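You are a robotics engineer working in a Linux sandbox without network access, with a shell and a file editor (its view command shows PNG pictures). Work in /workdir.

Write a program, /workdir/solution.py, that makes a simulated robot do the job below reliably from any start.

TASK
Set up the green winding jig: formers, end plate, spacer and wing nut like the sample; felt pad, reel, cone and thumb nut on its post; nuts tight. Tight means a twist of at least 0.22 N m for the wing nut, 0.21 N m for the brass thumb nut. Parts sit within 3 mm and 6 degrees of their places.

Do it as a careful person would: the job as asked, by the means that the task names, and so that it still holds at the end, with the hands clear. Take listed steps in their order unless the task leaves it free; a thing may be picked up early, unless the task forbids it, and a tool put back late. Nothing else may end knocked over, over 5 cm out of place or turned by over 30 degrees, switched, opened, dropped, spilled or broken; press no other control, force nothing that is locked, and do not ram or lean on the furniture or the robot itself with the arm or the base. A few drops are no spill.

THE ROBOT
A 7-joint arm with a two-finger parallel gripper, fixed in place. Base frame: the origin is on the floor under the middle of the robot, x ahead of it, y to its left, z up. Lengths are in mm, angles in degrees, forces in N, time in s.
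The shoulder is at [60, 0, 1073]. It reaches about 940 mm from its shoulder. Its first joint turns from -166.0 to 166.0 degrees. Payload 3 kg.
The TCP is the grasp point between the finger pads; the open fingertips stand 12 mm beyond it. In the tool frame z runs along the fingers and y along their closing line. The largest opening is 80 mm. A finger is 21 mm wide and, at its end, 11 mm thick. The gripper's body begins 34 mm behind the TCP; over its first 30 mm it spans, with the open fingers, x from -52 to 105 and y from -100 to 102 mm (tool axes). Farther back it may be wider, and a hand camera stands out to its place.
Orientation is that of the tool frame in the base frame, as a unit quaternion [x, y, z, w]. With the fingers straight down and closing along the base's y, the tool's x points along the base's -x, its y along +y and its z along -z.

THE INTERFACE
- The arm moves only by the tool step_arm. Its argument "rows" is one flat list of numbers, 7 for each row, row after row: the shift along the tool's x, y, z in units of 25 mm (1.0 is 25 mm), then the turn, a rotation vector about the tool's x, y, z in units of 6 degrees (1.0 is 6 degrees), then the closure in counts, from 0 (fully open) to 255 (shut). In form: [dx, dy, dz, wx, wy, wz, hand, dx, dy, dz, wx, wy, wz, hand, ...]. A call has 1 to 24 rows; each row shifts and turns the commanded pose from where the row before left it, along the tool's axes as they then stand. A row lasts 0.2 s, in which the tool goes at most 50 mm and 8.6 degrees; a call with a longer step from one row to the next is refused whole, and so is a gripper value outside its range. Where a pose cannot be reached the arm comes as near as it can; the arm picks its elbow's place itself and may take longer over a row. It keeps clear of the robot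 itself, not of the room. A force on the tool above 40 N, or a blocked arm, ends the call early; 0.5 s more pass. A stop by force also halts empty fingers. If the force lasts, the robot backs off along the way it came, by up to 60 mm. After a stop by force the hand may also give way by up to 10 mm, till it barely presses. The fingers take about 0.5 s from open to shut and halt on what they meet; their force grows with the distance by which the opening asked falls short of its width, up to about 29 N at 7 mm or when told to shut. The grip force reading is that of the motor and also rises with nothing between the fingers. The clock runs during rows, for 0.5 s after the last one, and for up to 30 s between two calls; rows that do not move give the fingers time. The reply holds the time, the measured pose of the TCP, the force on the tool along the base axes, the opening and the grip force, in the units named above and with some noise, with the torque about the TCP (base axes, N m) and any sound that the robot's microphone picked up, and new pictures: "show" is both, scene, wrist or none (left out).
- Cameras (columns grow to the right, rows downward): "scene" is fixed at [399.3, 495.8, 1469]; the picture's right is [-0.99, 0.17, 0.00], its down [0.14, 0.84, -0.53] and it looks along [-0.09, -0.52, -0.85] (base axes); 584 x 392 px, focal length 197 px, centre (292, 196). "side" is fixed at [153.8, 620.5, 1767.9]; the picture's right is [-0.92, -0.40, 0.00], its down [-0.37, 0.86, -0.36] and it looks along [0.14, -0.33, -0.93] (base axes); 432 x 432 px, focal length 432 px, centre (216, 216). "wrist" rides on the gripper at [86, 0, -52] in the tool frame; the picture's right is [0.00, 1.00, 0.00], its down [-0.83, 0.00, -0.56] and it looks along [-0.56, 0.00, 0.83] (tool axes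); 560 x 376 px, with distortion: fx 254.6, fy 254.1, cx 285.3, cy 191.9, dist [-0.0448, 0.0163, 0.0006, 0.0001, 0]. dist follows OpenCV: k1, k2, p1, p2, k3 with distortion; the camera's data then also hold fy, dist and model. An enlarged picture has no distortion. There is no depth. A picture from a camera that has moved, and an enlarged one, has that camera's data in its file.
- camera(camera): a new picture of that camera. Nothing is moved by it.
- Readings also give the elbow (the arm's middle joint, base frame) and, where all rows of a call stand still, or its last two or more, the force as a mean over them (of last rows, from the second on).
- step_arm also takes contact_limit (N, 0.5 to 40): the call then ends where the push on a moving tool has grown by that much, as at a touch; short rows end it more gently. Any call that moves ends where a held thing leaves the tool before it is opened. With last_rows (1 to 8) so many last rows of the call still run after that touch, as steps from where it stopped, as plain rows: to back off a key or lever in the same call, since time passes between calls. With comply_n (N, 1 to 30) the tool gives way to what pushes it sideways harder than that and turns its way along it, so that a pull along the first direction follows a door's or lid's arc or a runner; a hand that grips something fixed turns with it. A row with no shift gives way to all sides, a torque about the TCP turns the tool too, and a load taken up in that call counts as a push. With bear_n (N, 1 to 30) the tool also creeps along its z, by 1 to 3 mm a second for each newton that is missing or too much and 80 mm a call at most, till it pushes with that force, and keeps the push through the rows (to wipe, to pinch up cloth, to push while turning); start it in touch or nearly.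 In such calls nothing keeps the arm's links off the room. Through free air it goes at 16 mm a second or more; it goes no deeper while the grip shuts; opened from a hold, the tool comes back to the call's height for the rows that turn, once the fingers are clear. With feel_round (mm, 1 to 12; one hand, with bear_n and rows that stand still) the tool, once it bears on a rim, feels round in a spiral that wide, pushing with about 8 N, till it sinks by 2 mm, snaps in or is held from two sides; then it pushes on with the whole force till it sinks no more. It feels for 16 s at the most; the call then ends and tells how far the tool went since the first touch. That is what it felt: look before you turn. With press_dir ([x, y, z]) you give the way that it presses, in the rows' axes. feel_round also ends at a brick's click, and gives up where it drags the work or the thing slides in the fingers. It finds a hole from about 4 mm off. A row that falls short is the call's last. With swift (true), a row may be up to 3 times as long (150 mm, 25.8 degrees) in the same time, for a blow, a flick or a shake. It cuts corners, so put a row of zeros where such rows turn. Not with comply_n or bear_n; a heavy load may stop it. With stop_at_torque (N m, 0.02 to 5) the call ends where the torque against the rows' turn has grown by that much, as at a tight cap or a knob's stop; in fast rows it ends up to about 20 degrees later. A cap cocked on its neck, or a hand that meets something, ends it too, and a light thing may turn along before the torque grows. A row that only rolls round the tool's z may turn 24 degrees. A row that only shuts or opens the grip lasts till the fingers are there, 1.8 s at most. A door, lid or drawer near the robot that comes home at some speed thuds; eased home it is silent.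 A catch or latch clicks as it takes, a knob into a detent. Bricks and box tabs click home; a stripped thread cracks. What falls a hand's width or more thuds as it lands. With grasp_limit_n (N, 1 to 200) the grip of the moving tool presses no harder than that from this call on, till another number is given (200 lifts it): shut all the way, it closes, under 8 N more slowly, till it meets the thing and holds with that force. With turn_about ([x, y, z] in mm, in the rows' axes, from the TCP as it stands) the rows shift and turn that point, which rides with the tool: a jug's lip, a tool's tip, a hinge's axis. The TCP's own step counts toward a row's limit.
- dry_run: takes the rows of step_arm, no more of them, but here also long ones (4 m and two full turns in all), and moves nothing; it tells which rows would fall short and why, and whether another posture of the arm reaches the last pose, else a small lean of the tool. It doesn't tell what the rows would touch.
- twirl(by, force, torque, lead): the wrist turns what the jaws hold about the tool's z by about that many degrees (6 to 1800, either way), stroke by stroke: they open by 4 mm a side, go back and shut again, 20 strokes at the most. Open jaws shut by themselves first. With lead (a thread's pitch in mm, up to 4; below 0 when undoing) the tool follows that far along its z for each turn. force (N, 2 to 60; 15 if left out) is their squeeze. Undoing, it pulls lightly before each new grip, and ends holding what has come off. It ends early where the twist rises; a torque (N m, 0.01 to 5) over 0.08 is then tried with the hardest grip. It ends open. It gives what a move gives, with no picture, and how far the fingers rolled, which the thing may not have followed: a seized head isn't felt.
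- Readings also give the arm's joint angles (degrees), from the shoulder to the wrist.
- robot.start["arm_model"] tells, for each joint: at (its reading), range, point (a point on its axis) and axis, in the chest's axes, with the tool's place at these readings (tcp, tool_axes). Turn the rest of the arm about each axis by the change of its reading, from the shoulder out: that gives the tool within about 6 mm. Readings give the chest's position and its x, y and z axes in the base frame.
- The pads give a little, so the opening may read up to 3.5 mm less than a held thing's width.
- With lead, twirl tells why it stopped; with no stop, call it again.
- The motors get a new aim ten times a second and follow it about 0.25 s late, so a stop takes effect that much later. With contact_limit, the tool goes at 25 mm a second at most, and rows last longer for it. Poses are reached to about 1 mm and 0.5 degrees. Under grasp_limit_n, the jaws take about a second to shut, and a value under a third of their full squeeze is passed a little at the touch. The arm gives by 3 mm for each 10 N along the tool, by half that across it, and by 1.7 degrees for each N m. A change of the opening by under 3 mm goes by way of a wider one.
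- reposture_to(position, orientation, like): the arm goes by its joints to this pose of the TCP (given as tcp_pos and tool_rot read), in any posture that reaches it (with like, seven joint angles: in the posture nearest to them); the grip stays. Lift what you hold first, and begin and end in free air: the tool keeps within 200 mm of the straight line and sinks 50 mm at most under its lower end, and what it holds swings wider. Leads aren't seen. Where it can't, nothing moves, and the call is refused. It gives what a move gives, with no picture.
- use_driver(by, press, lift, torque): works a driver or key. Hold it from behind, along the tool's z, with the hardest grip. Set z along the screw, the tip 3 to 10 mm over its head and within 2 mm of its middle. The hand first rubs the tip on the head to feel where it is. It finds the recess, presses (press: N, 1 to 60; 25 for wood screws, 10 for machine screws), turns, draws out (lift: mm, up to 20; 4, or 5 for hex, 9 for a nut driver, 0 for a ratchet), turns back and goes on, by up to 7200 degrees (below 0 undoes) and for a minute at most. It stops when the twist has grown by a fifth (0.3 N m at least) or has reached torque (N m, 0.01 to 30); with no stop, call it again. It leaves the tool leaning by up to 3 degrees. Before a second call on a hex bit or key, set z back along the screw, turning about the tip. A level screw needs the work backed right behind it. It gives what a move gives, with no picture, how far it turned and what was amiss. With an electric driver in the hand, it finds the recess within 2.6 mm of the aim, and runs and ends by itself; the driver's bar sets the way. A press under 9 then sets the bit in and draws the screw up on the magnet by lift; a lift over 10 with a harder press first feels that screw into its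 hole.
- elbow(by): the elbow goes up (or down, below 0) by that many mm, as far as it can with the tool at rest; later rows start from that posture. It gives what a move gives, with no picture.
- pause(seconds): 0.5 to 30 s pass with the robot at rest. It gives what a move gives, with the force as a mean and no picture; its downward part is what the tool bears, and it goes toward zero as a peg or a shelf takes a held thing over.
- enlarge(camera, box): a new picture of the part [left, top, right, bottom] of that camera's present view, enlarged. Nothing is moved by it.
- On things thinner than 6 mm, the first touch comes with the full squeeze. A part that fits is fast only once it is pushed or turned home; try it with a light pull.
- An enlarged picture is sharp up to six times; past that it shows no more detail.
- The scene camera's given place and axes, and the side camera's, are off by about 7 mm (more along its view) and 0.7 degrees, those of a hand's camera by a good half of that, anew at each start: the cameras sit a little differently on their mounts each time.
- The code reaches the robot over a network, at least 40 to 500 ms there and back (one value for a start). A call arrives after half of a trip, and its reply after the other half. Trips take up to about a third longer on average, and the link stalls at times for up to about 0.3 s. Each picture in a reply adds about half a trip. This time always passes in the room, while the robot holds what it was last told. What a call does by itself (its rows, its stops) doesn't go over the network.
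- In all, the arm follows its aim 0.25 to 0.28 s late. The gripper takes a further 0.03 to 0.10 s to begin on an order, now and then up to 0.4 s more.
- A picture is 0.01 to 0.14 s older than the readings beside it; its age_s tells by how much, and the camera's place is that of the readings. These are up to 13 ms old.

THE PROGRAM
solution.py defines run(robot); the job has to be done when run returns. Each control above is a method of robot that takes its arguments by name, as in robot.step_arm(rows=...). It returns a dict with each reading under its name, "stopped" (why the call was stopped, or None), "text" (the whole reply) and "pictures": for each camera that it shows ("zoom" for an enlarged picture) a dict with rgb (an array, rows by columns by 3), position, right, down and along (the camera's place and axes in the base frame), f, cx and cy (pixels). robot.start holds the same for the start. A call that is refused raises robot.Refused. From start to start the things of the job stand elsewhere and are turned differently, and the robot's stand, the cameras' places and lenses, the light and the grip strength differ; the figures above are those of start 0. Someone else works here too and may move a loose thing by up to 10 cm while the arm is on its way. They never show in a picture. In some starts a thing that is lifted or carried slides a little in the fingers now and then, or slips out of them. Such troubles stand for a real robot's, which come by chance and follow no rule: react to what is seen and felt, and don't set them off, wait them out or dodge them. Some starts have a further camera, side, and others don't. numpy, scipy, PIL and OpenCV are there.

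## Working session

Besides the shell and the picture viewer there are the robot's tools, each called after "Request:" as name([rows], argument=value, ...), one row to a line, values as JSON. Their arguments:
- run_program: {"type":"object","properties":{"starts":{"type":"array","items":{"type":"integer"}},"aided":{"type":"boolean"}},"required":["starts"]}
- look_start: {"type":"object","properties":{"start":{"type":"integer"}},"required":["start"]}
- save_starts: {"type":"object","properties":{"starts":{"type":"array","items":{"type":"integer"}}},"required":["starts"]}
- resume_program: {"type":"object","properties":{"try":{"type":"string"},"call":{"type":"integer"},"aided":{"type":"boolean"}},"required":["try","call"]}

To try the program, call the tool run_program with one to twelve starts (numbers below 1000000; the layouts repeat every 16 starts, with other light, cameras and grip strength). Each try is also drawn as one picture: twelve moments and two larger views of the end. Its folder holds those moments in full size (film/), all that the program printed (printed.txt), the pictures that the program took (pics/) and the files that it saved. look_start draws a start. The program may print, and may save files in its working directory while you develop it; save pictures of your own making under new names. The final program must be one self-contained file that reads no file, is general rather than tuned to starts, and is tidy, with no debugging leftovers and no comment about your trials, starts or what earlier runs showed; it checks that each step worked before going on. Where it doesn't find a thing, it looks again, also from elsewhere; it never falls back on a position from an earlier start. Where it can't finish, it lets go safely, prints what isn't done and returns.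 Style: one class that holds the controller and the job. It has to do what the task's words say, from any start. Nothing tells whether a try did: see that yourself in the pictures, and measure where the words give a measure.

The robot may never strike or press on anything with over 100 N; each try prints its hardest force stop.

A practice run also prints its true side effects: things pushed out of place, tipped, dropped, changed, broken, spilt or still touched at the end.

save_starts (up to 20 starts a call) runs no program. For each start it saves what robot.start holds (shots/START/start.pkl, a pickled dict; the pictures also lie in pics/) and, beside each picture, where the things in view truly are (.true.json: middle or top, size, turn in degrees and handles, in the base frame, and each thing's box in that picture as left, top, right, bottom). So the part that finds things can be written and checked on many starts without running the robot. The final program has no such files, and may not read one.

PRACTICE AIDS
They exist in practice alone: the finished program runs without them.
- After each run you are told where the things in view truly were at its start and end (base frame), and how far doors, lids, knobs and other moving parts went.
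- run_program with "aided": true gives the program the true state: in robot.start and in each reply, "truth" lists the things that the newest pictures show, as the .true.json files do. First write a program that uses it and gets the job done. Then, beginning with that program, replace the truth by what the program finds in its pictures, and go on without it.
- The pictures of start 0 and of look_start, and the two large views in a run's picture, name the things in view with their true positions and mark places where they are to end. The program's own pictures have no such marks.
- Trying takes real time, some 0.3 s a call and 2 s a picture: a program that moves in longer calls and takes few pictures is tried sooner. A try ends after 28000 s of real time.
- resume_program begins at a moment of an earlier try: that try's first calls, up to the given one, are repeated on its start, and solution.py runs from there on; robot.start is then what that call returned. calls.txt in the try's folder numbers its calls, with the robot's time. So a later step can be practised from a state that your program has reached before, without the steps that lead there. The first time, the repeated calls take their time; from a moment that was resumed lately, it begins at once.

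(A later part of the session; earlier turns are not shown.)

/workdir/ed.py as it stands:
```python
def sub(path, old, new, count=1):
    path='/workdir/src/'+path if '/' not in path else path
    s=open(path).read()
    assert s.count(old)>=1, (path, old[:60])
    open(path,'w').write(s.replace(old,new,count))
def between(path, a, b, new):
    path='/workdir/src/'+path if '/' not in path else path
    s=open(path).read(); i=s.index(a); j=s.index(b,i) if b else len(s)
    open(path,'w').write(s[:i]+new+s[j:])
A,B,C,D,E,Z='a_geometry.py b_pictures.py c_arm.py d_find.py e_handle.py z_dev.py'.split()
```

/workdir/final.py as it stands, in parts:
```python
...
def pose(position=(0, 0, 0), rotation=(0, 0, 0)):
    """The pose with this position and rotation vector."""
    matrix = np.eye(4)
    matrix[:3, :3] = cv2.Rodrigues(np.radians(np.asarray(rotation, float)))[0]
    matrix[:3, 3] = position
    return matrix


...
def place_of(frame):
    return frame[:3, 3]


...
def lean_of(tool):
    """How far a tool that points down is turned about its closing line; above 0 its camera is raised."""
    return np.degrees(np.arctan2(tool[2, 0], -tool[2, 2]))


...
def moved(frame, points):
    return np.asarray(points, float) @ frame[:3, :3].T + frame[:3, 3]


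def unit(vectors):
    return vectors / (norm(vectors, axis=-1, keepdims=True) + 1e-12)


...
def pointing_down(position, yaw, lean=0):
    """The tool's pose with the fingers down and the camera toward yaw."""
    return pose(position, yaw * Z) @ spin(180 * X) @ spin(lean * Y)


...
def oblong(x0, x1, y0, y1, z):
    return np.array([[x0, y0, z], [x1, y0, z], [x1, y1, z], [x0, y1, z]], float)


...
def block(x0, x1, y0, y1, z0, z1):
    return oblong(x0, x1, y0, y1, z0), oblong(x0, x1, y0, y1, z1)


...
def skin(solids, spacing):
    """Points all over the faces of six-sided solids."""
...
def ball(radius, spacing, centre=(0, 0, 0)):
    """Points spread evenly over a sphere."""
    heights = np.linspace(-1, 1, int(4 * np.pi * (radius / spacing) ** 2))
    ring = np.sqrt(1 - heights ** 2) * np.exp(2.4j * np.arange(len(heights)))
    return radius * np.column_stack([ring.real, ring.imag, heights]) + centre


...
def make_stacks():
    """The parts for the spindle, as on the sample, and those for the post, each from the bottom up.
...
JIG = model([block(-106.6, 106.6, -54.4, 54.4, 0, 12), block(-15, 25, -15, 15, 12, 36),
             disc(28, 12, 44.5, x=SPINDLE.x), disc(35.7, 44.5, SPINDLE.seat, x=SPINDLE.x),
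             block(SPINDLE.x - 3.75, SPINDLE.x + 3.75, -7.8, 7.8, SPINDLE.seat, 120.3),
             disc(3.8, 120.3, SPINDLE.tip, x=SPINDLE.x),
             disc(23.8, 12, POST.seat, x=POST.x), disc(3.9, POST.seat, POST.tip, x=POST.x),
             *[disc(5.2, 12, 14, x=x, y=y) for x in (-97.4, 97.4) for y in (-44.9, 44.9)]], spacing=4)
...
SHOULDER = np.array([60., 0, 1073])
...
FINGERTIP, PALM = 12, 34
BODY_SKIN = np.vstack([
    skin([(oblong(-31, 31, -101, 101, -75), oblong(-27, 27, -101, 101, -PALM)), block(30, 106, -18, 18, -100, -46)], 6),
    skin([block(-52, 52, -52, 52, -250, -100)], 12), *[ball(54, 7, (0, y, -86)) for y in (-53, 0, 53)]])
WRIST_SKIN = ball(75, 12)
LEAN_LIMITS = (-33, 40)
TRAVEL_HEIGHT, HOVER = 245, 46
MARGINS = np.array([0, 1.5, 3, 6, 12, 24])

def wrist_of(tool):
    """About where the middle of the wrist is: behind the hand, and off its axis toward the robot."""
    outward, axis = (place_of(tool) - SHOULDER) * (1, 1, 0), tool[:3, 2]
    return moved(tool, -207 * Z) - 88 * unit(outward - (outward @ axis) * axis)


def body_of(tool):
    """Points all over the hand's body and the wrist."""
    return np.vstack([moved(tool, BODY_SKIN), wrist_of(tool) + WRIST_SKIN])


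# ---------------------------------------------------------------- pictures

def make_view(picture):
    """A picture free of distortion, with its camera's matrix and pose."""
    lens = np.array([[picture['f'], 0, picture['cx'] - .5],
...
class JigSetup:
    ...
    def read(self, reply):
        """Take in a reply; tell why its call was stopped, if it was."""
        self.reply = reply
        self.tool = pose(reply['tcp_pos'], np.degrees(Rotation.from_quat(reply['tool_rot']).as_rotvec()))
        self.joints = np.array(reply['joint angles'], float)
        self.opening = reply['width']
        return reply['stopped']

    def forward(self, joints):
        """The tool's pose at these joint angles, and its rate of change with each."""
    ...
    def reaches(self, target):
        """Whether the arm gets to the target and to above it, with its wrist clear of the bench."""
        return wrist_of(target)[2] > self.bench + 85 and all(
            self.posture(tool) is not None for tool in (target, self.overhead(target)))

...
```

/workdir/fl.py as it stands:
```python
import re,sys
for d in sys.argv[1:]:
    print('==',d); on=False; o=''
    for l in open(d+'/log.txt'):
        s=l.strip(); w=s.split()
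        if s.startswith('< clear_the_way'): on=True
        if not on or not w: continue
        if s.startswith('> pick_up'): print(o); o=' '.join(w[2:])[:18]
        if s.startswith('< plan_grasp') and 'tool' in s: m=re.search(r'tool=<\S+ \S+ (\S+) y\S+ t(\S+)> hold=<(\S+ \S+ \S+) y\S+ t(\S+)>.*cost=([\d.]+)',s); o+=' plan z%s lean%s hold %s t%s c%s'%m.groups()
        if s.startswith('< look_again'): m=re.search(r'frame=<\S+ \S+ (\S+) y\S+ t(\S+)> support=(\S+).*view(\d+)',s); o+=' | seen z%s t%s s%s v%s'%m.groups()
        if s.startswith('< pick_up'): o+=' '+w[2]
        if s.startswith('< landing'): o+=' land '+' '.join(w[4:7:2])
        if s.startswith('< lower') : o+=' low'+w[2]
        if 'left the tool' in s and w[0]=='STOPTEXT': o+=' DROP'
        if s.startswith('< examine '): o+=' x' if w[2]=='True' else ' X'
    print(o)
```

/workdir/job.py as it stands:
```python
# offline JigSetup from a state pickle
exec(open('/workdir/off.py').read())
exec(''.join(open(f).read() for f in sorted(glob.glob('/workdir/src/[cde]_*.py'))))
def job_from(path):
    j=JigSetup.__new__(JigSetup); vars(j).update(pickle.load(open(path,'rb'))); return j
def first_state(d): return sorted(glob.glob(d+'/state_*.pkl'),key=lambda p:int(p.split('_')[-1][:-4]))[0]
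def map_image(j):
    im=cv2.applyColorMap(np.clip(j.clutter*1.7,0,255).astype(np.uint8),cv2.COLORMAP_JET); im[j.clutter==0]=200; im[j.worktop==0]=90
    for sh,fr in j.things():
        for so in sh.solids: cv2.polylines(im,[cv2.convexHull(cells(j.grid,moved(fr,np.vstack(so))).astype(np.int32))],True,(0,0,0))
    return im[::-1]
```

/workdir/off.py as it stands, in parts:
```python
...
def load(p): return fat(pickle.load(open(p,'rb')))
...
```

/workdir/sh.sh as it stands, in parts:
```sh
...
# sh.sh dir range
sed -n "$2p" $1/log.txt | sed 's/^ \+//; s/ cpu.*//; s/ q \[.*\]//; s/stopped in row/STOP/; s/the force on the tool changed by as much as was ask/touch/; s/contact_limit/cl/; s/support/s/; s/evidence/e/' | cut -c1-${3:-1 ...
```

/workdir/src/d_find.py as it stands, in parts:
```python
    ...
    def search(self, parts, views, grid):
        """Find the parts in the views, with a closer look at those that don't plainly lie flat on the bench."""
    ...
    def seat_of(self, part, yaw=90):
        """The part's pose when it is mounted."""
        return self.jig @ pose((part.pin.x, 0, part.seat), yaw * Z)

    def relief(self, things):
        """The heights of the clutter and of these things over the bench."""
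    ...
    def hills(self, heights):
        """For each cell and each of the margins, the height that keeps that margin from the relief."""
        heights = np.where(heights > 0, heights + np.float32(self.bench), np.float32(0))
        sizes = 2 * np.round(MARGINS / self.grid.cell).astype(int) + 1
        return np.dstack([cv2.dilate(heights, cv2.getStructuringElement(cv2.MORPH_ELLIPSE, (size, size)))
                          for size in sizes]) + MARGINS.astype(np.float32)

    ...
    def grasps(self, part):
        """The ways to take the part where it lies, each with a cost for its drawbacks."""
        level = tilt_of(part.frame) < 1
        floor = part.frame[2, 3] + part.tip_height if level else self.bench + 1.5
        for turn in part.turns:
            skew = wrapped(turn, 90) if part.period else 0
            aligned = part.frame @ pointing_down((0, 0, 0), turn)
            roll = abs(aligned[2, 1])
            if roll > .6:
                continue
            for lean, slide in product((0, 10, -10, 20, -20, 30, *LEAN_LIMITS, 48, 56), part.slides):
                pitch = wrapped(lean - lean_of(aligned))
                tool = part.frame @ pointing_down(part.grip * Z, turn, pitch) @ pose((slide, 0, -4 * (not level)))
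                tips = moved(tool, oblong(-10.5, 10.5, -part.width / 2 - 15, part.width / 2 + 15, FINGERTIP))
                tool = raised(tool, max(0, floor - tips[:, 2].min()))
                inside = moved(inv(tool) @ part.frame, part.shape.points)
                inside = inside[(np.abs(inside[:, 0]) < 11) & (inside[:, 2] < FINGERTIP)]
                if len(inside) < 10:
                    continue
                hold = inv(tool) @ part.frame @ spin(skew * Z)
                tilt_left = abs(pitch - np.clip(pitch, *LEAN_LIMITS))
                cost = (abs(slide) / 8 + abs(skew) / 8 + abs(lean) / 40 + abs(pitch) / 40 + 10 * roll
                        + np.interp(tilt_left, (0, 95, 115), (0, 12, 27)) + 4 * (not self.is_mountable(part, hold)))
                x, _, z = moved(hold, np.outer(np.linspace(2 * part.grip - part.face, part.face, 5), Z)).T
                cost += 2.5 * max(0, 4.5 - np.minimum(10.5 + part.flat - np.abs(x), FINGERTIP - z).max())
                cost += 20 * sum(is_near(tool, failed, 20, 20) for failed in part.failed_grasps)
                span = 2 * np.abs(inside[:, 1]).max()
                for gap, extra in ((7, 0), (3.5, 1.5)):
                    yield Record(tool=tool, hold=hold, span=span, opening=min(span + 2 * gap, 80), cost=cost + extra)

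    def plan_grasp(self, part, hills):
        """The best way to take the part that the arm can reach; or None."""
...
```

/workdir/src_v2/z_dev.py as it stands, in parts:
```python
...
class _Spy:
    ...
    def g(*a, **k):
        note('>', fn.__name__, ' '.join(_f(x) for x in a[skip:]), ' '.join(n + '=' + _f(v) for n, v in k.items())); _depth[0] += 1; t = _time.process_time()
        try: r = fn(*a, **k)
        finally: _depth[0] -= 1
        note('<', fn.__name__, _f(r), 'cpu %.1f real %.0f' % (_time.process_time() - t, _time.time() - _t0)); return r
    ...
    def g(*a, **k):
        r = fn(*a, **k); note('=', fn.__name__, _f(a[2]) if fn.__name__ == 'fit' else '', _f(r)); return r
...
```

Request:
run_program(starts=[95,81,82,94], aided=true)

```text
start 95: the program ran to its end; ended at 543 s after 254 calls; force stops 0; side effects: none; picture: runs/037_start95/film.png
truly, at the start (base frame, mm): largest former middle [620.0, -292.0, 767.0], turned -96.0 degrees; large former middle [569.0, -76.0, 767.0], turned -17.0 degrees; small former middle [782.0, -142.0, 767.0], turned -133.0 degrees; smallest former middle [632.0, -198.0, 767.0], turned -91.0 degrees; end plate middle [787.0, -25.0, 765.0], turned -61.0 degrees; aluminium spacer middle [726.0, 153.0, 768.0], turned 101.0 degrees; red felt pad middle [588.0, -430.0, 764.0], turned 3.0 degrees; copper reel middle [727.0, -360.0, 782.0], turned -91.0 degrees; black cone middle [588.0, 151.0, 780.0], turned 6.0 degrees; wing nut middle [726.0, -461.0, 768.0], turned -159.0 degrees; brass thumb nut middle [681.0, 230.0, 772.0], turned 126.0 degrees
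truly, at the end (base frame, mm): largest former middle [620.0, -292.0, 767.0], turned -96.0 degrees; large former middle [569.0, -76.0, 767.0], turned -17.0 degrees; small former middle [782.0, -142.0, 767.0], turned -133.0 degrees; smallest former middle [632.0, -198.0, 767.0], turned -91.0 degrees; end plate middle [787.0, -25.0, 765.0], turned -61.0 degrees; aluminium spacer middle [726.0, 153.0, 768.0], turned 101.0 degrees; red felt pad middle [588.0, -430.0, 764.0], turned 3.0 degrees; copper reel middle [727.0, -360.0, 782.0], turned -91.0 degrees; black cone middle [676.0, -124.0, 768.0], turned 57.0 degrees; wing nut middle [726.0, -461.0, 768.0], turned -159.0 degrees; brass thumb nut middle [718.0, -193.0, 767.0], turned 104.0 degrees; cone holder middle [640.0, 270.0, 768.0], turned 0.0 degrees
thumb nut over: up after 2 back: up after 2
cone over: up after 2 back: up after 2

start 81: the program ran to its end; ended at 547 s after 252 calls; force stops 1, the hardest at 40 N; side effects: none; picture: runs/037_start81/film.png
truly, at the start (base frame, mm): largest former middle [677.0, 255.0, 767.0], turned 21.0 degrees; large former middle [523.0, 203.0, 767.0], turned 152.0 degrees; small former middle [863.0, 11.0, 767.0], turned -29.0 degrees; smallest former middle [643.0, 92.0, 767.0], turned -144.0 degrees; end plate middle [561.0, 391.0, 765.0], turned 55.0 degrees; aluminium spacer middle [715.0, 36.0, 768.0], turned -93.0 degrees; red felt pad middle [774.0, -64.0, 764.0], turned -4.0 degrees; copper reel middle [729.0, 142.0, 782.0], turned -55.0 degrees; black cone middle [489.0, 461.0, 768.0], turned 13.0 degrees; wing nut middle [555.0, 306.0, 768.0], turned 103.0 degrees; brass thumb nut middle [408.0, 540.0, 767.0], turned 96.0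 degrees; cone holder middle [340.0, 506.0, 768.0], turned 37.0 degrees; sample former set middle [265.0, 569.0, 823.0], turned -45.0 degrees
truly, at the end (base frame, mm): largest former middle [680.0, 256.0, 767.0], turned 21.0 degrees; large former middle [523.0, 203.0, 767.0], turned 152.0 degrees; small former middle [863.0, 11.0, 767.0], turned -29.0 degrees; smallest former middle [643.0, 92.0, 767.0], turned -144.0 degrees; end plate middle [561.0, 391.0, 765.0], turned 55.0 degrees; aluminium spacer middle [715.0, 36.0, 768.0], turned -93.0 degrees; red felt pad middle [774.0, -64.0, 764.0], turned -4.0 degrees; copper reel middle [729.0, 142.0, 782.0], turned -55.0 degrees; black cone middle [600.0, 234.0, 768.0], turned -76.0 degrees; wing nut middle [555.0, 306.0, 768.0], turned 103.0 degrees; brass thumb nut middle [618.0, 322.0, 767.0], turned 153.0 degrees; cone holder middle [340.0, 506.0, 768.0], turned 37.0 degrees; plastic tub middle [719.0, 492.0, 803.0], turned 135.0 degrees
thumb nut over: up after 6 back: up after 2
cone over: up after 2 back: up after 2

start 82: the program ran to its end; ended at 681 s after 331 calls; force stops 0; side effects: none; picture: runs/037_start82/film.png
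truly, at the start (base frame, mm): largest former middle [701.0, -307.0, 767.0], turned -93.0 degrees; large former middle [825.0, -70.0, 767.0], turned -59.0 degrees; small former middle [691.0, -468.0, 767.0], turned 180.0 degrees; smallest former middle [689.0, -166.0, 767.0], turned 83.0 degrees; end plate middle [807.0, 100.0, 765.0], turned -162.0 degrees; aluminium spacer middle [697.0, -98.0, 768.0], turned 125.0 degrees; red felt pad middle [773.0, -495.0, 764.0], turned -141.0 degrees; copper reel middle [791.0, -415.0, 782.0], turned -82.0 degrees; black cone middle [844.0, 62.0, 773.0], turned 53.0 degrees; wing nut middle [798.0, -222.0, 768.0], turned 49.0 degrees; brass thumb nut middle [768.0, 186.0, 767.0], turned -114.0 degrees
truly, at the end (base frame, mm): largest former middle [701.0, -310.0, 767.0], turned -94.0 degrees; large former middle [825.0, -70.0, 767.0], turned -59.0 degrees; small former middle [691.0, -468.0, 767.0], turned 180.0 degrees; smallest former middle [689.0, -166.0, 767.0], turned 83.0 degrees; end plate middle [795.0, 120.0, 765.0], turned -77.0 degrees; aluminium spacer middle [697.0, -98.0, 768.0], turned 125.0 degrees; red felt pad middle [773.0, -495.0, 764.0], turned -141.0 degrees; copper reel middle [791.0, -415.0, 782.0], turned -82.0 degrees; black cone middle [663.0, -229.0, 768.0], turned -110.0 degrees; wing nut middle [798.0, -222.0, 768.0], turned 49.0 degrees; brass thumb nut middle [719.0, -250.0, 767.0], turned 151.0 degrees
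thumb nut over: failed back: up after 1
cone over: up after 2 back: up after 2

start 94: the program ran to its end; ended at 674 s after 286 calls; force stops 0; side effects: none; picture: runs/037_start94/film.png
truly, at the start (base frame, mm): largest former middle [239.0, -636.0, 767.0], turned -134.0 degrees; large former middle [418.0, -482.0, 767.0], turned 103.0 degrees; small former middle [154.0, -716.0, 767.0], turned -89.0 degrees; smallest former middle [355.0, -575.0, 767.0], turned -132.0 degrees; end plate middle [626.0, -440.0, 765.0], turned 68.0 degrees; aluminium spacer middle [268.0, -553.0, 768.0], turned -53.0 degrees; red felt pad middle [530.0, -518.0, 764.0], turned 5.0 degrees; copper reel middle [300.0, -762.0, 782.0], turned -134.0 degrees; black cone middle [469.0, -327.0, 768.0], turned -38.0 degrees; wing nut middle [459.0, -596.0, 768.0], turned 88.0 degrees; brass thumb nut middle [650.0, -437.0, 777.0], turned -128.0 degrees
truly, at the end (base frame, mm): largest former middle [239.0, -638.0, 767.0], turned -134.0 degrees; large former middle [418.0, -482.0, 767.0], turned 103.0 degrees; small former middle [154.0, -716.0, 767.0], turned -89.0 degrees; smallest former middle [357.0, -577.0, 767.0], turned -131.0 degrees; end plate middle [626.0, -440.0, 765.0], turned 68.0 degrees; aluminium spacer middle [268.0, -553.0, 768.0], turned -53.0 degrees; red felt pad middle [530.0, -518.0, 764.0], turned 5.0 degrees; copper reel middle [300.0, -762.0, 782.0], turned -134.0 degrees; black cone middle [289.0, -590.0, 768.0], turned 80.0 degrees; wing nut middle [459.0, -596.0, 768.0], turned 88.0 degrees; brass thumb nut middle [418.0, -572.0, 767.0], turned 152.0 degrees
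thumb nut over: up after 2 back: up after 4
cone over: up after 4 back: up after 3
```

```bash
cd /workdir && python3 fl.py runs/037_start*
```

```text
== runs/037_start81

thumb nut mirror plan z773.6 lean0.0 hold -6.0 0.0 0.0 t0.0 c41.36 | seen z773.6 t0.0 s0.93 v31 low0.87 True land 775.9 t33.0> low0.38 x
thumb nut mirror plan z777.2 lean132.0 hold -0.6 0.0 4.5 t48.2 c27.71 | seen z773.7 t0.5 s0.96 v35 low5.93 False
thumb nut mirror plan z777.1 lean132.0 hold -0.5 -0.0 4.5 t47.6 c28.17 | seen z773.7 t0.5 s0.92 v36 low17.61 False
thumb nut mirror plan z777.1 lean132.0 hold -0.5 0.0 4.5 t48.4 c29.61 | seen z773.7 t0.5 s0.96 v37 low6.41 False
thumb nut mirror plan z777.0 lean132.0 hold -0.4 -0.0 4.4 t48.5 c30.32 | seen z773.7 t0.5 s0.98 v38 low0.93 True land 778.9 t33.0> low0.26 x
thumb nut mirror plan z777.4 lean20.0 hold 3.8 0.0 5.4 t110.3 c12.91 | seen z773.6 t89.7 s0.89 v42 low-0.61 True land 775.9 t33.0> low-0.22 x
thumb nut plan z777.0 lean132.0 hold -0.5 -0.0 4.4 t48.0 c28.40 | seen z773.6 t0.0 s0.75 v46 low1.23 True land 779.6 t33.0> low0.19 x
thumb nut plan z777.4 lean20.0 hold 9.4 0.0 7.4 t110.0 c12.95 | seen z773.6 t90.0 s0.87 v50 low0.01 True land 776.7 t33.0> low-0.21 x
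cone mirror plan z777.0 lean132.0 hold 3.7 0.0 6.1 t48.0 c27.56 | seen z775.6 t0.0 s0.98 v54 low0.93 True land 782.7 t33.0> low-0.39 x
cone mirror plan z777.7 lean0.0 hold -5.0 0.0 4.0 t89.6 c14.66 | seen z773.7 t90.4 s0.90 v58 low-0.37 True land 777.2 t40.0> low-0.28 x
cone plan z777.0 lean132.0 hold 1.0 0.0 3.1 t48.0 c28.61 | seen z775.6 t0.0 s0.90 v62 low0.93 True land 779.6 t33.0> low0.49 x
cone plan z780.6 lean40.0 hold 2.4 0.0 11.1 t130.0 c11.17 | seen z773.6 t90.0 s0.91 v66 low0.04 True land 775.9 t33.0> low-0.12 x
== runs/037_start82

thumb nut mirror plan z775.5 lean10.0 hold 6.3 0.0 2.3 t10.0 c76.22 | seen z774.3 t0.0 s0.88 v45 low0.53 True land 783.1 t33.0> low0.43 x
thumb nut mirror plan z777.7 lean132.0 hold -0.3 0.0 4.4 t49.1 c26.93 | seen z774.5 t1.1 s0.95 v49 low5.24 False
thumb nut mirror plan z778.1 lean132.0 hold -0.6 -0.1 4.7 t48.8 c28.12 | seen z774.5 t1.1 s0.97 v50 low4.82 False
thumb nut mirror plan z778.2 lean132.0 hold -0.8 -0.1 4.6 t47.4 c29.23 | seen z774.5 t1.1 s0.96 v51 low4.92 False
thumb nut mirror plan z777.8 lean132.0 hold -3.2 -0.0 1.4 t46.9 c29.76 | seen z774.5 t1.1 s0.89 v52 low5.08 False
thumb nut mirror plan z778.2 lean132.0 hold -0.8 -0.1 4.7 t48.3 c29.86 | seen z774.5 t1.1 s0.94 v53 low6.16 False
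thumb nut mirror plan z778.0 lean132.0 hold -3.3 0.0 1.5 t47.0 c30.23 | seen z774.5 t1.1 s0.91 v54 low-0.16 True land 776.6 t33.0> low-0.71 X X X x
thumb nut plan z782.8 lean18.0 hold -4.8 -1.5 7.7 t80.3 c26.93 | seen z774.3 t89.7 s0.89 v71 low-0.37 True land 779.9 t40.0> DROP low38.80 X
cone mirror plan z777.2 lean124.0 hold 3.0 0.0 6.0 t56.0 c26.84 | seen z776.3 t0.0 s0.95 v79 low0.26 True land 781.7 t33.0> low-0.49 x
cone mirror plan z780.8 lean30.0 hold -1.7 0.0 6.5 t120.0 c12.44 | seen z774.3 t90.0 s0.92 v83 low-0.39 True land 776.6 t33.0> low2.59 x
cone plan z777.2 lean124.0 hold 1.1 0.0 3.3 t56.0 c23.31 | seen z776.3 t0.0 s0.91 v87 low0.26 True land 778.5 t33.0> low0.90 x
cone plan z780.8 lean30.0 hold 3.5 -0.0 9.5 t119.8 c13.75 | seen z774.4 t90.2 s0.93 v91 low-0.31 True land 776.6 t33.0> low-0.21 x
== runs/037_start94

thumb nut mirror plan z777.4 lean132.0 hold -0.5 0.0 4.4 t48.0 c28.10 | seen z774.1 t0.0 s0.92 v39 low1.27 True land 779.4 t33.0> low-0.64 x
thumb nut mirror plan z779.1 lean10.0 hold 2.1 -0.0 4.7 t100.2 c13.26 | seen z774.1 t89.8 s0.76 v43 low0.61 True land 776.5 t40.0> low2.16 x
thumb nut plan z777.4 lean132.0 hold -0.5 0.0 4.4 t48.0 c30.20 | seen z774.1 t0.0 s0.76 v47 low5.87 False
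thumb nut plan z777.4 lean132.0 hold -0.5 -0.0 4.4 t48.0 c31.00 | seen z774.1 t0.0 s0.77 v48 low5.97 False
thumb nut plan z777.4 lean132.0 hold -0.5 0.0 4.4 t48.0 c32.28 | seen z774.1 t0.0 s0.76 v49 low0.57 True land 780.1 t33.0> low0.37 x
thumb nut plan z779.1 lean10.0 hold -3.9 0.0 5.7 t99.7 c16.12 | seen z774.2 t90.3 s0.87 v53 low0.30 True land 776.5 t40.0> low1.26 x
cone mirror plan z777.4 lean132.0 hold 1.0 0.0 3.1 t48.0 c29.90 | seen z776.1 t0.0 s0.96 v57 low5.77 False
cone mirror plan z777.4 lean132.0 hold 3.7 -0.0 6.1 t48.0 c30.65 | seen z776.1 t0.0 s0.95 v58 low5.57 False
cone mirror plan z777.4 lean132.0 hold 1.0 -0.0 3.1 t48.0 c31.40 | seen z776.1 t0.0 s0.92 v59 low0.47 True land 779.2 t33.0> low0.11 x
cone mirror plan z781.0 lean40.0 hold -2.2 0.0 7.2 t130.0 c14.25 | seen z774.1 t90.0 s0.94 v63 low-0.22 True land 776.4 t33.0> low-0.48 x
cone plan z777.4 lean132.0 hold 1.0 0.0 3.1 t48.0 c29.90 | seen z776.1 t0.0 s0.90 v67 low5.37 False
cone plan z777.4 lean132.0 hold 1.0 0.0 3.1 t48.0 c31.40 | seen z776.1 t0.0 s0.83 v68 low1.07 True land 780.1 t33.0> low0.23 x
cone plan z780.7 lean33.0 hold -3.2 -0.0 10.0 t122.9 c14.27 | seen z774.1 t90.1 s0.92 v72 low0.28 True land 776.5 t40.0> low0.76 x
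== runs/037_start95

thumb nut mirror plan z777.4 lean132.0 hold -0.5 0.0 4.4 t48.0 c26.81 | seen z774.1 t0.0 s0.92 v43 low-0.59 True land 779.5 t33.0> low-0.36 x
thumb nut mirror plan z777.8 lean20.0 hold -3.8 0.0 5.4 t110.0 c11.27 | seen z774.1 t90.0 s0.72 v47 low-1.11 True land 776.5 t40.0> low-0.60 x
thumb nut plan z777.4 lean132.0 hold -0.5 0.0 4.4 t48.0 c29.20 | seen z774.1 t0.0 s0.75 v51 low-0.09 True land 780.1 t33.0> low0.41 x
thumb nut plan z777.8 lean20.0 hold -9.4 -0.0 7.4 t110.2 c12.04 | seen z774.0 t89.8 s0.86 v55 low-0.33 True land 776.5 t40.0> low0.58 x
cone mirror plan z777.4 lean132.0 hold 1.0 0.0 3.1 t48.0 c26.02 | seen z776.1 t0.0 s0.95 v59 low-0.59 True land 779.1 t33.0> low0.01 x
cone mirror plan z781.0 lean40.0 hold -2.2 0.0 7.2 t130.3 c10.34 | seen z774.1 t89.7 s0.93 v63 low-0.20 True land 776.3 t33.0> low0.76 x
cone plan z777.4 lean132.0 hold 1.0 0.0 3.1 t48.0 c26.02 | seen z776.1 t0.0 s0.90 v67 low0.01 True land 780.0 t33.0> low0.07 x
cone plan z781.0 lean40.0 hold 2.4 0.0 11.1 t130.1 c9.92 | seen z774.0 t89.9 s0.91 v71 low-0.28 True land 776.3 t33.0> low0.16 x
```

```bash
cd /workdir && for s in 81 82 94; do echo == $s; grep -h "stopped in row\|passed its" runs/037_start$s/log.txt | grep "^ *#" | sed 's/^ *//; s/{.contact_limit.: 4}/cl/; s/ w [0-9. ]* q / /; s/stopped in row//' | cut -c1-175 | head -22; done; grep -n "Tz" src/z_dev.py | head -2
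```

```text
== 81
#87 step 10 cl t168 <621.2 335.3 783.1 y149.0 t132.1> F [-0.5, -0.3, 2.9] Tz -0.06 [20, 62, 2, 67, 34, 87, 38]  10: the force on the tool changed by as much as was ask 
#88 step 2 cl t169 <621.7 335.4 783.1 y148.9 t132.0> F [1.2, 0.7, 1.0] Tz 0.0 [20, 62, 2, 66, 34, 87, 38]  2: the force on the tool changed by as much as was aske 
#95 step 23 cl t184 <623.4 339.4 794.7 y-61.7 t132.2> F [-0.9, -0.5, -0.3] Tz 0.02 [44, 50, -2, 89, -50, 66, -45]  23: the arm was blocked (forearm on something outside); 
#102 step 10 cl t198 <619.8 334.5 783.7 y119.0 t132.0> F [1.2, -0.1, -0.4] Tz 0.04 [17, 49, 4, 92, 52, 62, 45]  10: the force on the tool changed by as much as was ask 
#103 step 2 cl t200 <620.2 334.5 783.5 y119.0 t132.0> F [-0.5, -0.6, 0.4] Tz -0.02 [17, 49, 4, 92, 52, 62, 45]  2: the force on the tool changed by as much as was aske 
#110 step 10 cl t212 <619.1 334.8 777.9 y89.6 t132.0> F [0.8, -0.3, 1.0] Tz 0.0 [17, 43, 9, 106, 79, 38, 44]  10: the force on the tool changed by as much as was ask 
#147 step 19 cl t302 <616.9 329.4 778.2 y-71.9 t132.1> F [0.3, -0.2, 0.4] Tz -0.01 [44, 54, -3, 83, -43, 72, -42]  19: the force on the tool changed by as much as was ask 
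#183 step 10 cl t386 <492.0 455.2 777.9 y125.3 t132.3> F [-0.3, -0.1, 0.2] Tz -0.01 [31, 44, 6, 103, 61, 52, 43]  10: the force on the tool changed by as much as was ask 
#244 step 20 cl t533 <598.8 231.2 775.8 y-113.4 t33.0> F [0.4, -0.3, -0.5] Tz -0.03 [-23, 46, 43, 129, 17, -4, -78]  20: the force on the tool passed its limit at 40 N (the 
== 82
#84 step 22 cl t176 <772.4 183.9 841.4 y146.3 t9.8> F [-1.0, -0.4, 0.3] Tz 0.03 [13, 54, -1, 68, 8, 65, 43]  11: the force on the tool changed by as much as was ask 
#85 step 13 cl t177 <772.9 183.9 840.9 y146.3 t9.8> F [-0.1, 0.2, 0.1] Tz 0.02 [13, 54, -1, 68, 8, 65, 43]  2: the force on the tool changed by as much as was aske 
#92 step 22 cl t196 <773.6 183.0 839.8 y-33.8 t10.2> F [1.3, -0.3, 2.6] Tz 0.07 [12, 55, 1, 67, 7, 65, -137]  12: the force on the tool changed by as much as was ask 
#93 step 13 cl t197 <773.7 183.9 839.6 y-33.9 t10.2> F [1.9, -1.1, 0.0] Tz 0.05 [12, 55, 1, 67, 7, 65, -137]  2: the force on the tool changed by as much as was aske 
#150 step 10 cl t342 <732.3 -233.2 782.9 y82.0 t132.2> F [-0.1, 1.2, 0.6] Tz 0.02 [-30, 66, 1, 61, 44, 80, 50]  10: the force on the tool changed by as much as was ask 
#151 step 2 cl t343 <732.2 -234.0 782.9 y82.0 t132.3> F [-0.6, -0.2, 1.0] Tz -0.04 [-30, 66, 1, 61, 44, 80, 50]  2: the force on the tool changed by as much as was aske 
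#158 step 10 cl t354 <731.2 -232.0 783.1 y37.6 t132.0> F [-0.2, -0.5, 0.2] Tz -0.02 [-30, 49, 6, 95, 76, 38, 52]  10: the force on the tool changed by as much as was ask 
#159 step 2 cl t355 <731.0 -232.0 782.9 y37.7 t132.2> F [0.5, 0.8, 0.3] Tz -0.04 [-30, 49, 6, 95, 76, 38, 52]  2: the force on the tool changed by as much as was aske 
#166 step 10 cl t369 <731.5 -229.3 783.3 y-37.2 t132.2> F [-0.2, -0.8, 0.5] Tz -0.02 [-14, 48, -8, 94, -124, 13, -39]  10: the force on the tool changed by as much as was ask 
#167 step 2 cl t370 <731.1 -229.2 783.1 y-37.3 t132.3> F [-0.6, 0.6, 0.8] Tz 0.01 [-14, 48, -8, 94, -124, 13, -39]  2: the force on the tool changed by as much as was aske 
#174 step 10 cl t382 <733.4 -231.5 783.0 y-82.7 t132.3> F [-0.4, 0.3, 1.5] Tz 0.02 [-6, 51, -8, 91, -65, 44, -56]  10: the force on the tool changed by as much as was ask 
#175 step 2 cl t383 <732.7 -231.4 782.9 y-83.0 t132.3> F [-0.7, -0.6, 1.3] Tz 0.08 [-6, 51, -8, 91, -65, 44, -55]  2: the force on the tool changed by as much as was aske 
#182 step 10 cl t397 <730.7 -230.7 784.5 y8.1 t132.2> F [0.4, -0.1, 0.8] Tz 0.01 [-25, 47, 8, 96, 115, 16, 41]  10: the force on the tool changed by as much as was ask 
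#183 step 2 cl t398 <730.4 -230.9 784.4 y8.2 t132.3> F [0.1, 0.4, 1.0] Tz 0.01 [-25, 47, 8, 96, 115, 16, 41]  2: the force on the tool changed by as much as was aske 
#239 step 10 cl t506 <726.9 -235.4 818.7 y94.1 t40.2> F [0.6, -0.3, 0.2] Tz 0.02 [-26, 63, -4, 57, 37, 86, 46]  3: the held thing left the tool; the commanded pose is  
#285 step 20 cl t594 <657.6 -227.2 779.1 y173.6 t32.8> F [-0.5, 0.3, 1.0] Tz -0.01 [-41, 44, 20, 122, 5, -15, -28]  20: the force on the tool changed by as much as was ask 
#286 step 1 cl t595 <656.7 -227.4 779.2 y173.6 t33.2> F [-0.4, 0.0, 0.6] Tz -0.02 [-41, 44, 20, 123, 4, -16, -28]  1: the force on the tool changed by as much as was aske 
#300 step 10 cl t620 <656.2 -227.6 777.5 y13.6 t124.3> F [-0.4, 0.9, 0.9] Tz -0.04 [-28, 40, 3, 113, 121, 36, 27]  10: the force on the tool changed by as much as was ask 
== 94
#140 step 10 cl t320 <415.5 -575.2 783.4 y12.8 t132.0> F [-0.1, -1.0, -0.5] Tz 0.0 [-70, 48, 4, 96, 66, 50, 49]  10: the force on the tool changed by as much as was ask 
#141 step 2 cl t322 <415.0 -574.7 783.3 y12.9 t132.0> F [0.5, -0.4, -0.1] Tz 0.01 [-70, 48, 4, 96, 66, 50, 49]  2: the force on the tool changed by as much as was aske 
#148 step 10 cl t335 <415.1 -573.0 783.4 y-17.4 t132.0> F [-0.2, 0.2, 0.4] Tz -0.04 [-66, 43, 6, 105, 99, 29, 44]  10: the force on the tool changed by as much as was ask 
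#149 step 2 cl t336 <415.1 -573.1 783.4 y-17.4 t131.9> F [1.1, -0.7, -1.2] Tz 0.04 [-66, 43, 6, 105, 99, 29, 44]  2: the force on the tool changed by as much as was aske 
#193 step 10 cl t449 <294.1 -588.5 783.0 y164.1 t132.2> F [-1.0, 0.2, 1.0] Tz 0.01 [-57, 62, -3, 67, -27, 90, -33]  10: the force on the tool changed by as much as was ask 
#194 step 2 cl t450 <294.3 -587.5 783.2 y163.9 t132.1> F [0.7, 0.5, 0.9] Tz 0.02 [-56, 61, -4, 67, -27, 90, -33]  2: the force on the tool changed by as much as was aske 
#201 step 10 cl t465 <290.5 -593.4 783.0 y73.7 t132.2> F [0.1, 0.4, -0.4] Tz -0.03 [-76, 70, -2, 50, 23, 103, 26]  10: the force on the tool changed by as much as was ask 
#202 step 2 cl t466 <290.4 -593.8 783.0 y73.7 t132.2> F [0.4, 0.4, 1.2] Tz 0.01 [-76, 70, -2, 49, 23, 103, 26]  2: the force on the tool changed by as much as was aske 
#209 step 10 cl t482 <288.9 -586.2 777.9 y-31.3 t132.2> F [0.7, 0.7, 0.5] Tz -0.05 [-76, 39, 5, 113, 111, 28, 35]  10: the force on the tool changed by as much as was ask 
#246 step 10 cl t573 <292.3 -584.5 783.0 y165.0 t132.2> F [0.1, 0.1, -0.2] Tz 0.0 [-57, 60, -2, 70, -29, 88, -33]  10: the force on the tool changed by as much as was ask 
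#247 step 2 cl t575 <292.3 -584.7 782.8 y165.1 t132.6> F [0.0, -0.3, 0.3] Tz -0.03 [-57, 60, -2, 71, -29, 88, -33]  2: the force on the tool changed by as much as was aske 
#260 step 20 cl t614 <294.4 -594.2 780.3 y-65.2 t33.1> F [-0.4, 0.4, 1.5] Tz -0.01 [-84, 64, 26, 64, -23, 91, -172]  20: the force on the tool changed by as much as was ask 
36:                note('#%d' % s.n, n[:4], len(k.get('rows', [])) // 7, {a: b for a, b in k.items() if a not in ('rows', 'show', 'like', 'position', 'orientation')} or '', 't%.0f' % r['clock'], _f(q), 'F', r['ft_force'], 'Tz', r['torque'][2], 'w', r['width'], r['finger_force'],
```

```bash
cd /workdir && cat > tmp/tc.py <<'EOF'
exec(open('/workdir/job.py').read())
import re
P={p.name:p for s in make_stacks() for p in s}
U,V=np.meshgrid(np.arange(-20,200,2.),np.arange(-130,131,2.))
yes=np.zeros(U.shape); no=np.zeros(U.shape); ny=nn=0
for s in (81,82,94,95):
    d='runs/037_start%d'%s; L=open(d+'/log.txt').read().split('\n')
    for i,l in enumerate(L):
        m=re.search(r'> lower <(\S+) (\S+) (\S+) y(\S+) t13[12]\.',l)
        if not m: continue
        x,y,z,yaw=map(float,m.groups()); low=float(next(k for k in L[i:] if '< lower' in k).split()[2])
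        n=int(re.search(r'view(\d+)',next(k for k in L[i::-1] if '< look_again' in k))[1])
        T=pickle.load(open('%s/v%03d.pkl'%(d,n),'rb'))['truth']
        t=np.radians(yaw); px=x-U*np.cos(t)+V*np.sin(t); py=y-U*np.sin(t)-V*np.cos(t); mask=np.zeros(U.shape,bool)
        for k,v in T.items():
            if k.endswith('former') :
                r,h={'largest':(28,48),'large':(24,43),'small':(20,38),'smallest':(16,33)}[k.split()[0]]
                c=v['middle']; a=np.radians(v.get('turn',v.get('turned',v.get('turn_deg',0))))
                if ny+nn==0 and k=='largest former': print(v)
                e=(px-c[0])*np.cos(a)+(py-c[1])*np.sin(a); f=-(px-c[0])*np.sin(a)+(py-c[1])*np.cos(a)
                mask|=np.hypot(np.maximum(np.abs(e)-(h-r),0),f)<r+1
        if 4<low<8: yes+=mask; ny+=1
        elif low<2: no+=mask; nn+=1
print(ny,nn,yes.max()); g=np.argwhere((yes>=yes.max()-1)); print([(U[tuple(k)],V[tuple(k)],yes[tuple(k)],no[tuple(k)]) for k in g[::max(1,len(g)//12)]])
im=np.dstack([0*yes,no/max(no.max(),1)*255,yes/yes.max()*255]).astype(np.uint8); cv2.imwrite('tmp/tc.png',cv2.resize(im,None,fx=4,fy=4,interpolation=0))
EOF
python3 tmp/tc.py
```

```text
Traceback (most recent call last):
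  File "/workdir/tmp/tc.py", line 18, in <module>
    c=v['middle']; a=np.radians(v.get('turn',v.get('turned',v.get('turn_deg',0))))
      ~^^^^^^^^^^
KeyError: 'middle'
```

```bash
cd /workdir && python3 -c "
exec(open('/workdir/job.py').read())
T=pickle.load(open('runs/037_start81/v035.pkl','rb'))['truth']; print(T['largest former'])"
```

```text
{'name': 'largest former', 'centre': [677.0, 255.0, 767.0], 'size': [76.0, 116.0, 15.0], 'yaw': 21.0, 'tilt': 0, 'foot_top_z': [760.0, 775.0]}
```

```bash
cd /workdir && sed -i "s/c=v\['middle'\]; a=.*/c=v['centre']; a=np.radians(v['yaw']+90)/; /print(v)/d" tmp/tc.py && python3 tmp/tc.py
```

```text
12 13 8.0
[(np.float64(66.0), np.float64(4.0), np.float64(7.0), np.float64(0.0)), (np.float64(62.0), np.float64(8.0), np.float64(8.0), np.float64(0.0)), (np.float64(64.0), np.float64(10.0), np.float64(8.0), np.float64(0.0)), (np.float64(58.0), np.float64(12.0), np.float64(7.0), np.float64(0.0)), (np.float64(82.0), np.float64(12.0), np.float64(7.0), np.float64(0.0)), (np.float64(74.0), np.float64(14.0), np.float64(7.0), np.float64(0.0)), (np.float64(66.0), np.float64(16.0), np.float64(7.0), np.float64(0.0)), (np.float64(62.0), np.float64(18.0), np.float64(7.0), np.float64(0.0)), (np.float64(58.0), np.float64(20.0), np.float64(7.0), np.float64(0.0)), (np.float64(82.0), np.float64(20.0), np.float64(7.0), np.float64(0.0)), (np.float64(78.0), np.float64(22.0), np.float64(7.0), np.float64(0.0)), (np.float64(76.0), np.float64(24.0), np.float64(7.0), np.float64(0.0)), (np.float64(78.0), np.float64(26.0), np.float64(7.0), np.float64(0.0))]
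```

View /workdir/tmp/tc.png

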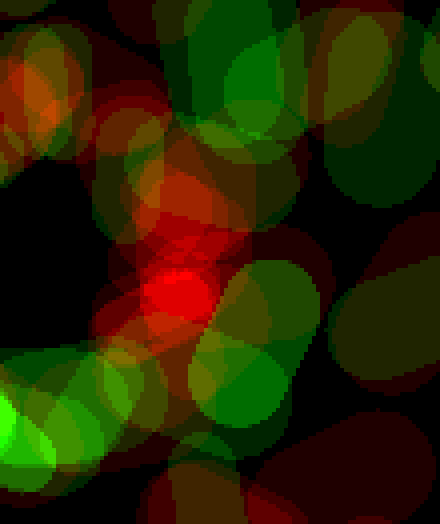

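```bash
cd /workdir && grep -h "STOPTEXT.*\(blocked\|passed its\)" runs/0[23]*/log.txt | sed 's/^ *//; s/row [0-9]*/row/' | cut -c1-200 | sort | uniq -c; cat > tmp/wk.py <<'EOF'
exec(open('/workdir/job.py').read())
import re
j=job_from(first_state('runs/034_start81'))
print(j.chain.range.T)
def wrist_frame(j,q):
    frame=pose(j.chest); P=[];A=[]
    for point,axis,change in zip(j.chain.point,unit(j.chain.axis),q-j.chain.at):
        P.append(moved(frame,point)); A.append(frame[:3,:3]@axis); frame=frame@pose(point,axis*change)@pose(-point)
    M=sum(np.eye(3)-np.outer(A[k],A[k]) for k in (4,5)); W=np.linalg.solve(M,sum((np.eye(3)-np.outer(A[k],A[k]))@P[k] for k in (4,5)))
    return W,A[4],A[5]
for f in sorted(glob.glob('runs/0[23]*/log.txt')):
    for l in open(f):
        if l.strip().startswith('#') and ('blocked' in l or 'passed its' in l):
            q=np.array(eval(re.search(r'q (\[.*?\])',l)[1]),float); W,a5,a6=wrist_frame(j,q); tool=j.forward(q)[0]
            print(f[5:17],re.sub(r' F .* q',' q',l.strip())[:150]); 
            if '037' in f:
                ax=tool[:3,2]; fo=unit((place_of(tool)-SHOULDER)*(1,1,0))-1.1*Z; side=unit(np.cross(ax,fo))
                print('  W',W,'a5',a5,'a6',a6,'approx',moved(tool,-207*Z)-88*np.cross(side,ax),side)
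                for n,p in (('spindle',(373,390,910)),('post',(458,305,854))): e=np.array(p)-W; print('  ',n,e@a5,e@a6,e@np.cross(a5,a6))
EOF
python3 tmp/wk.py
```

```text
      2 STOPTEXT stopped in row: the arm was blocked (forearm on something outside); the commanded pose is now the measured one
      3 STOPTEXT stopped in row: the force on the tool passed its limit at 40 N (the readings are from after the stop); the commanded pose is now the measured one
[[-164.  -99. -164.    6. -164.  -33. -209.]
 [ 164.   99.  164.  174.  164.  179.  119.]]
023_start12/ #52 repo 0  t84 <-65.4 -546.5 1120.2 y159.9 t19.8> q [-88, 3, -8, 108, -20, 75, -71] the force on the tool passed its limit at 47 N (the readings are 
024_start1/l #957 step 24  t1710 <459.1 305.4 863.0 y164.5 t0.1> q [36, 13, 1, 137, -1, 30, 53] stopped in row 2: the force on the tool passed its limit at 40 N (t
024_start1/l #958 step 8  t1711 <458.6 305.3 866.2 y164.5 t0.2> q [36, 13, 1, 137, -1, 30, 53] stopped in row 2: the force on the tool passed its limit at 40 N (th
024_start1/l #1074 step 24  t1897 <456.9 305.2 871.8 y164.9 t0.3> q [36, 12, 2, 138, -1, 31, 53] stopped in row 3: the force on the tool passed its limit at 40 N (
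024_start1/l #1107 step 24  t1951 <455.8 305.5 871.7 y165.3 t0.4> q [36, 12, 1, 137, 0, 32, 53] stopped in row 2: the force on the tool passed its limit at 41 N (t
024_start1/l #1140 step 5  t1998 <455.0 305.9 870.2 y-3.2 t0.7> q [36, 12, 1, 137, 0, 32, -139] stopped in row 2: the force on the tool passed its limit at 40 N (t
024_start1/l #1170 step 5  t2045 <457.6 305.5 870.1 y-1.5 t0.4> q [38, 12, -1, 137, 0, 31, -141] stopped in row 2: the force on the tool passed its limit at 40 N (
024_start1/l #1202 step 24  t2094 <458.0 305.6 870.5 y164.5 t0.5> q [36, 12, 2, 137, -1, 31, 54] stopped in row 2: the force on the tool passed its limit at 40 N (
024_start3/l #762 step 4  t1501 <491.1 410.8 870.0 y0.6 t0.4> q [42, 24, 2, 117, -2, 39, -136] stopped in row 2: the force on the tool passed its limit at 40 N (th
024_start3/l #834 step 4  t1618 <493.3 411.5 866.0 y5.0 t0.4> q [41, 25, 2, 117, -1, 38, -141] stopped in row 2: the force on the tool passed its limit at 40 N (th
024_start3/l #897 step 4  t1720 <491.8 410.8 870.5 y0.7 t0.5> q [41, 24, 2, 117, -1, 39, -137] stopped in row 2: the force on the tool passed its limit at 40 N (th
024_start3/l #930 step 24  t1777 <493.0 411.2 870.2 y168.2 t0.5> q [42, 24, 1, 117, -1, 39, 56] stopped in row 2: the force on the tool passed its limit at 43 N (t
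024_start3/l #962 step 4  t1833 <492.1 411.3 865.8 y5.3 t0.4> q [40, 25, 3, 117, -2, 38, -140] stopped in row 2: the force on the tool passed its limit at 40 N (th
024_start5/l #904 step 5  t1509 <351.7 340.8 866.4 y-2.5 t0.2> q [47, 6, 2, 147, -1, 27, -128] stopped in row 2: the force on the tool passed its limit at 40 N (th
024_start5/l #932 step 5  t1544 <350.1 340.9 864.2 y-2.1 t0.5> q [47, 6, 2, 147, 0, 27, -128] stopped in row 2: the force on the tool passed its limit at 42 N (the
024_start5/l #933 step 8  t1545 <348.9 341.6 869.0 y-2.1 t0.4> q [47, 5, 2, 147, 0, 28, -128] stopped in row 2: the force on the tool passed its limit at 40 N (the
024_start5/l #993 step 10  t1628 <350.7 341.4 869.5 y-44.0 t0.6> q [45, 5, 4, 147, -1, 28, -86] stopped in row 2: the force on the tool passed its limit at 40 N (t
024_start5/l #1020 step 10  t1662 <352.5 340.7 862.9 y-44.7 t0.1> q [45, 6, 4, 147, -1, 26, -85] stopped in row 2: the force on the tool passed its limit at 40 N (
024_start5/l #1048 step 5  t1694 <349.5 341.1 866.0 y-1.9 t0.3> q [45, 6, 4, 148, 0, 27, -128] stopped in row 2: the force on the tool passed its limit at 45 N (th
024_start5/l #1076 step 4  t1728 <350.4 339.5 870.7 y-0.6 t0.8> q [45, 5, 4, 147, -2, 28, -128] stopped in row 2: the force on the tool passed its limit at 44 N (t
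031_start50/ #54 step 13 {'contact_limit': 4} t111 <845.4 66.6 800.7 y-37.2 t20.8> q [9, 58, -4, 75, -19, 34, -121] stopped in row 12: the arm was blocked (forearm
031_start52/ #1329 step 15 {'contact_limit': 4} t2830 <78.9 558.5 839.7 y157.2 t24.4> q [79, 23, 14, 132, 58, 6, 59] stopped in row 7: the force on the tool passed
031_start61/ #540 step 10 {'contact_limit': 4} t1267 <352.7 341.6 820.8 y-56.8 t0.1> q [50, 14, -1, 147, 1, 20, -75] stopped in row 7: the force on the tool passed
037_start81/ #95 step 23 {'contact_limit': 4} t184 <623.4 339.4 794.7 y-61.7 t132.2> q [44, 50, -2, 89, -50, 66, -45] stopped in row 23: the arm was blocked (forea
  W [509.49 411.57 977.5 ] a5 [ 0.5   0.43 -0.75] a6 [-0.85  0.07 -0.52] approx [503.08 412.43 973.25] [ 0.81 -0.14  0.56]
   spindle -26.061882115187505 149.78079023989784 -23.20049026410303
   post 21.74611067440982 100.53737126248693 -136.67190797990156
037_start81/ #244 step 20 {'contact_limit': 4} t533 <598.8 231.2 775.8 y-113.4 t33.0> q [-23, 46, 43, 129, 17, -4, -78] stopped in row 20: the force on the tool pa
  W [469.51 147.02 941.5 ] a5 [ 0.15  0.51 -0.85] a6 [0.14 0.84 0.53] approx [473.4  160.3  950.34] [-0.32 -0.78 -0.54]
   spindle 135.84305480938562 172.72009821943064 -145.10546718328283
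   post 152.90302146213534 84.02610857090268 -48.00492958736305
```

```bash
cd /workdir && cat > tmp/e3.py <<'EOF'
from ed import *
between(A,'BODY_SKIN = ','LEAN_LIMITS','''BODY_SKIN = np.vstack([
    skin([(oblong(-31, 31, -101, 101, -75), oblong(-27, 27, -101, 101, -PALM)), block(30, 106, -18, 18, -100, -46),
          block(-52, -30, -30, 30, -100, -44)], 6),
    skin([block(-52, 52, -52, 52, -250, -100)], 12), *[ball(54, 7, (0, y, -86)) for y in (-53, 0, 53)]])
WRIST_SKIN = ball(63, 10)
''')
between(A,'def wrist_of(tool):',None,'''def body_of(tool):
    """Points all over the hand's body and the wrist, which bulges to one side of the forearm."""
    forearm = unit((place_of(tool) - SHOULDER) * (1, 1, 0)) - 1.1 * Z
    side = unit(np.cross(tool[:3, 2], forearm))
    wrist = moved(tool, -207 * Z) - 88 * np.cross(side, tool[:3, 2]) + WRIST_SKIN
    return np.vstack([moved(tool, BODY_SKIN), wrist, wrist - 88 * side])


''')
sub(C,'''with its wrist clear of the bench."""
        return wrist_of(target)[2] > self.bench + 85 and all(''','''with the hand's body clear of the bench."""
        return body_of(target)[:, 2].min() > self.bench + 2 and all(''')
sub(D,'*LEAN_LIMITS, 48, 56)','*LEAN_LIMITS, 48)')
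EOF
PYTHONPATH=. python3 tmp/e3.py; cat > pg.py <<'EOF'
# plan costs of every part as first seen, per run
exec(open('/workdir/job.py').read())
for d in sys.argv[1:]:
    j=job_from(first_state(d)); out=[]; t=time.time()
    for i,p in enumerate(j.parts):
        if p.frame is None: continue
        p.failed_grasps=[]
        things=[(JIG,j.jig)]+[(q.shape,j.seat_of(q)) for q in j.parts[:i]]+[(q.shape,q.frame) for q in j.parts[i+1:] if q.frame is not None]
        g=j.plan_grasp(p,j.hills(j.relief(things)))
        if not g or g.cost>4.5: out.append('%s %s'%(p.name[:9],g and '%.0f@%.0f'%(g.cost,lean_of(g.tool))))
    print(d[-7:],'; '.join(out),'%.1fs'%(time.time()-t),flush=True)
EOF
python3 pg.py runs/034_start* runs/030_start*; python3 - <<'EOF'
exec(open('/workdir/job.py').read())
for lean in (-33,-30,40,48):
    t=pointing_down((600,0,16),90,lean); print(lean, body_of(t)[:,2].min(), moved(t,BODY_SKIN)[:,2].min())
EOF
```

```text
start81 small for 5@-10; thumb nut 10@0 6.1s
start82 end plate 10@0; felt pad 48@30; reel 5@-20 29.0s
start83 wing nut 7@10; reel 5@-10; thumb nut 8@-33 7.6s
start86 reel 5@0 3.6s
start90 spacer 5@0 5.3s
start92 small for 5@-10 4.2s
start94  3.6s
start95 spacer 9@-20; wing nut 7@-10 5.5s
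-33 -3.1528915861033653 -3.1528915861033653
-30 2.8371685740841883 2.8371685740841883
40 16.28099979353498 16.28099979353498
48 6.798215754965252 6.798215754965252Traceback (most recent call last):
  File "/workdir/pg.py", line 9, in <module>
    g=j.plan_grasp(p,j.hills(j.relief(things)))
  File "<string>", line 420, in plan_grasp
  File "<string>", line 411, in grasps
AttributeError: 'types.SimpleNamespace' object has no attribute 'flat'
```

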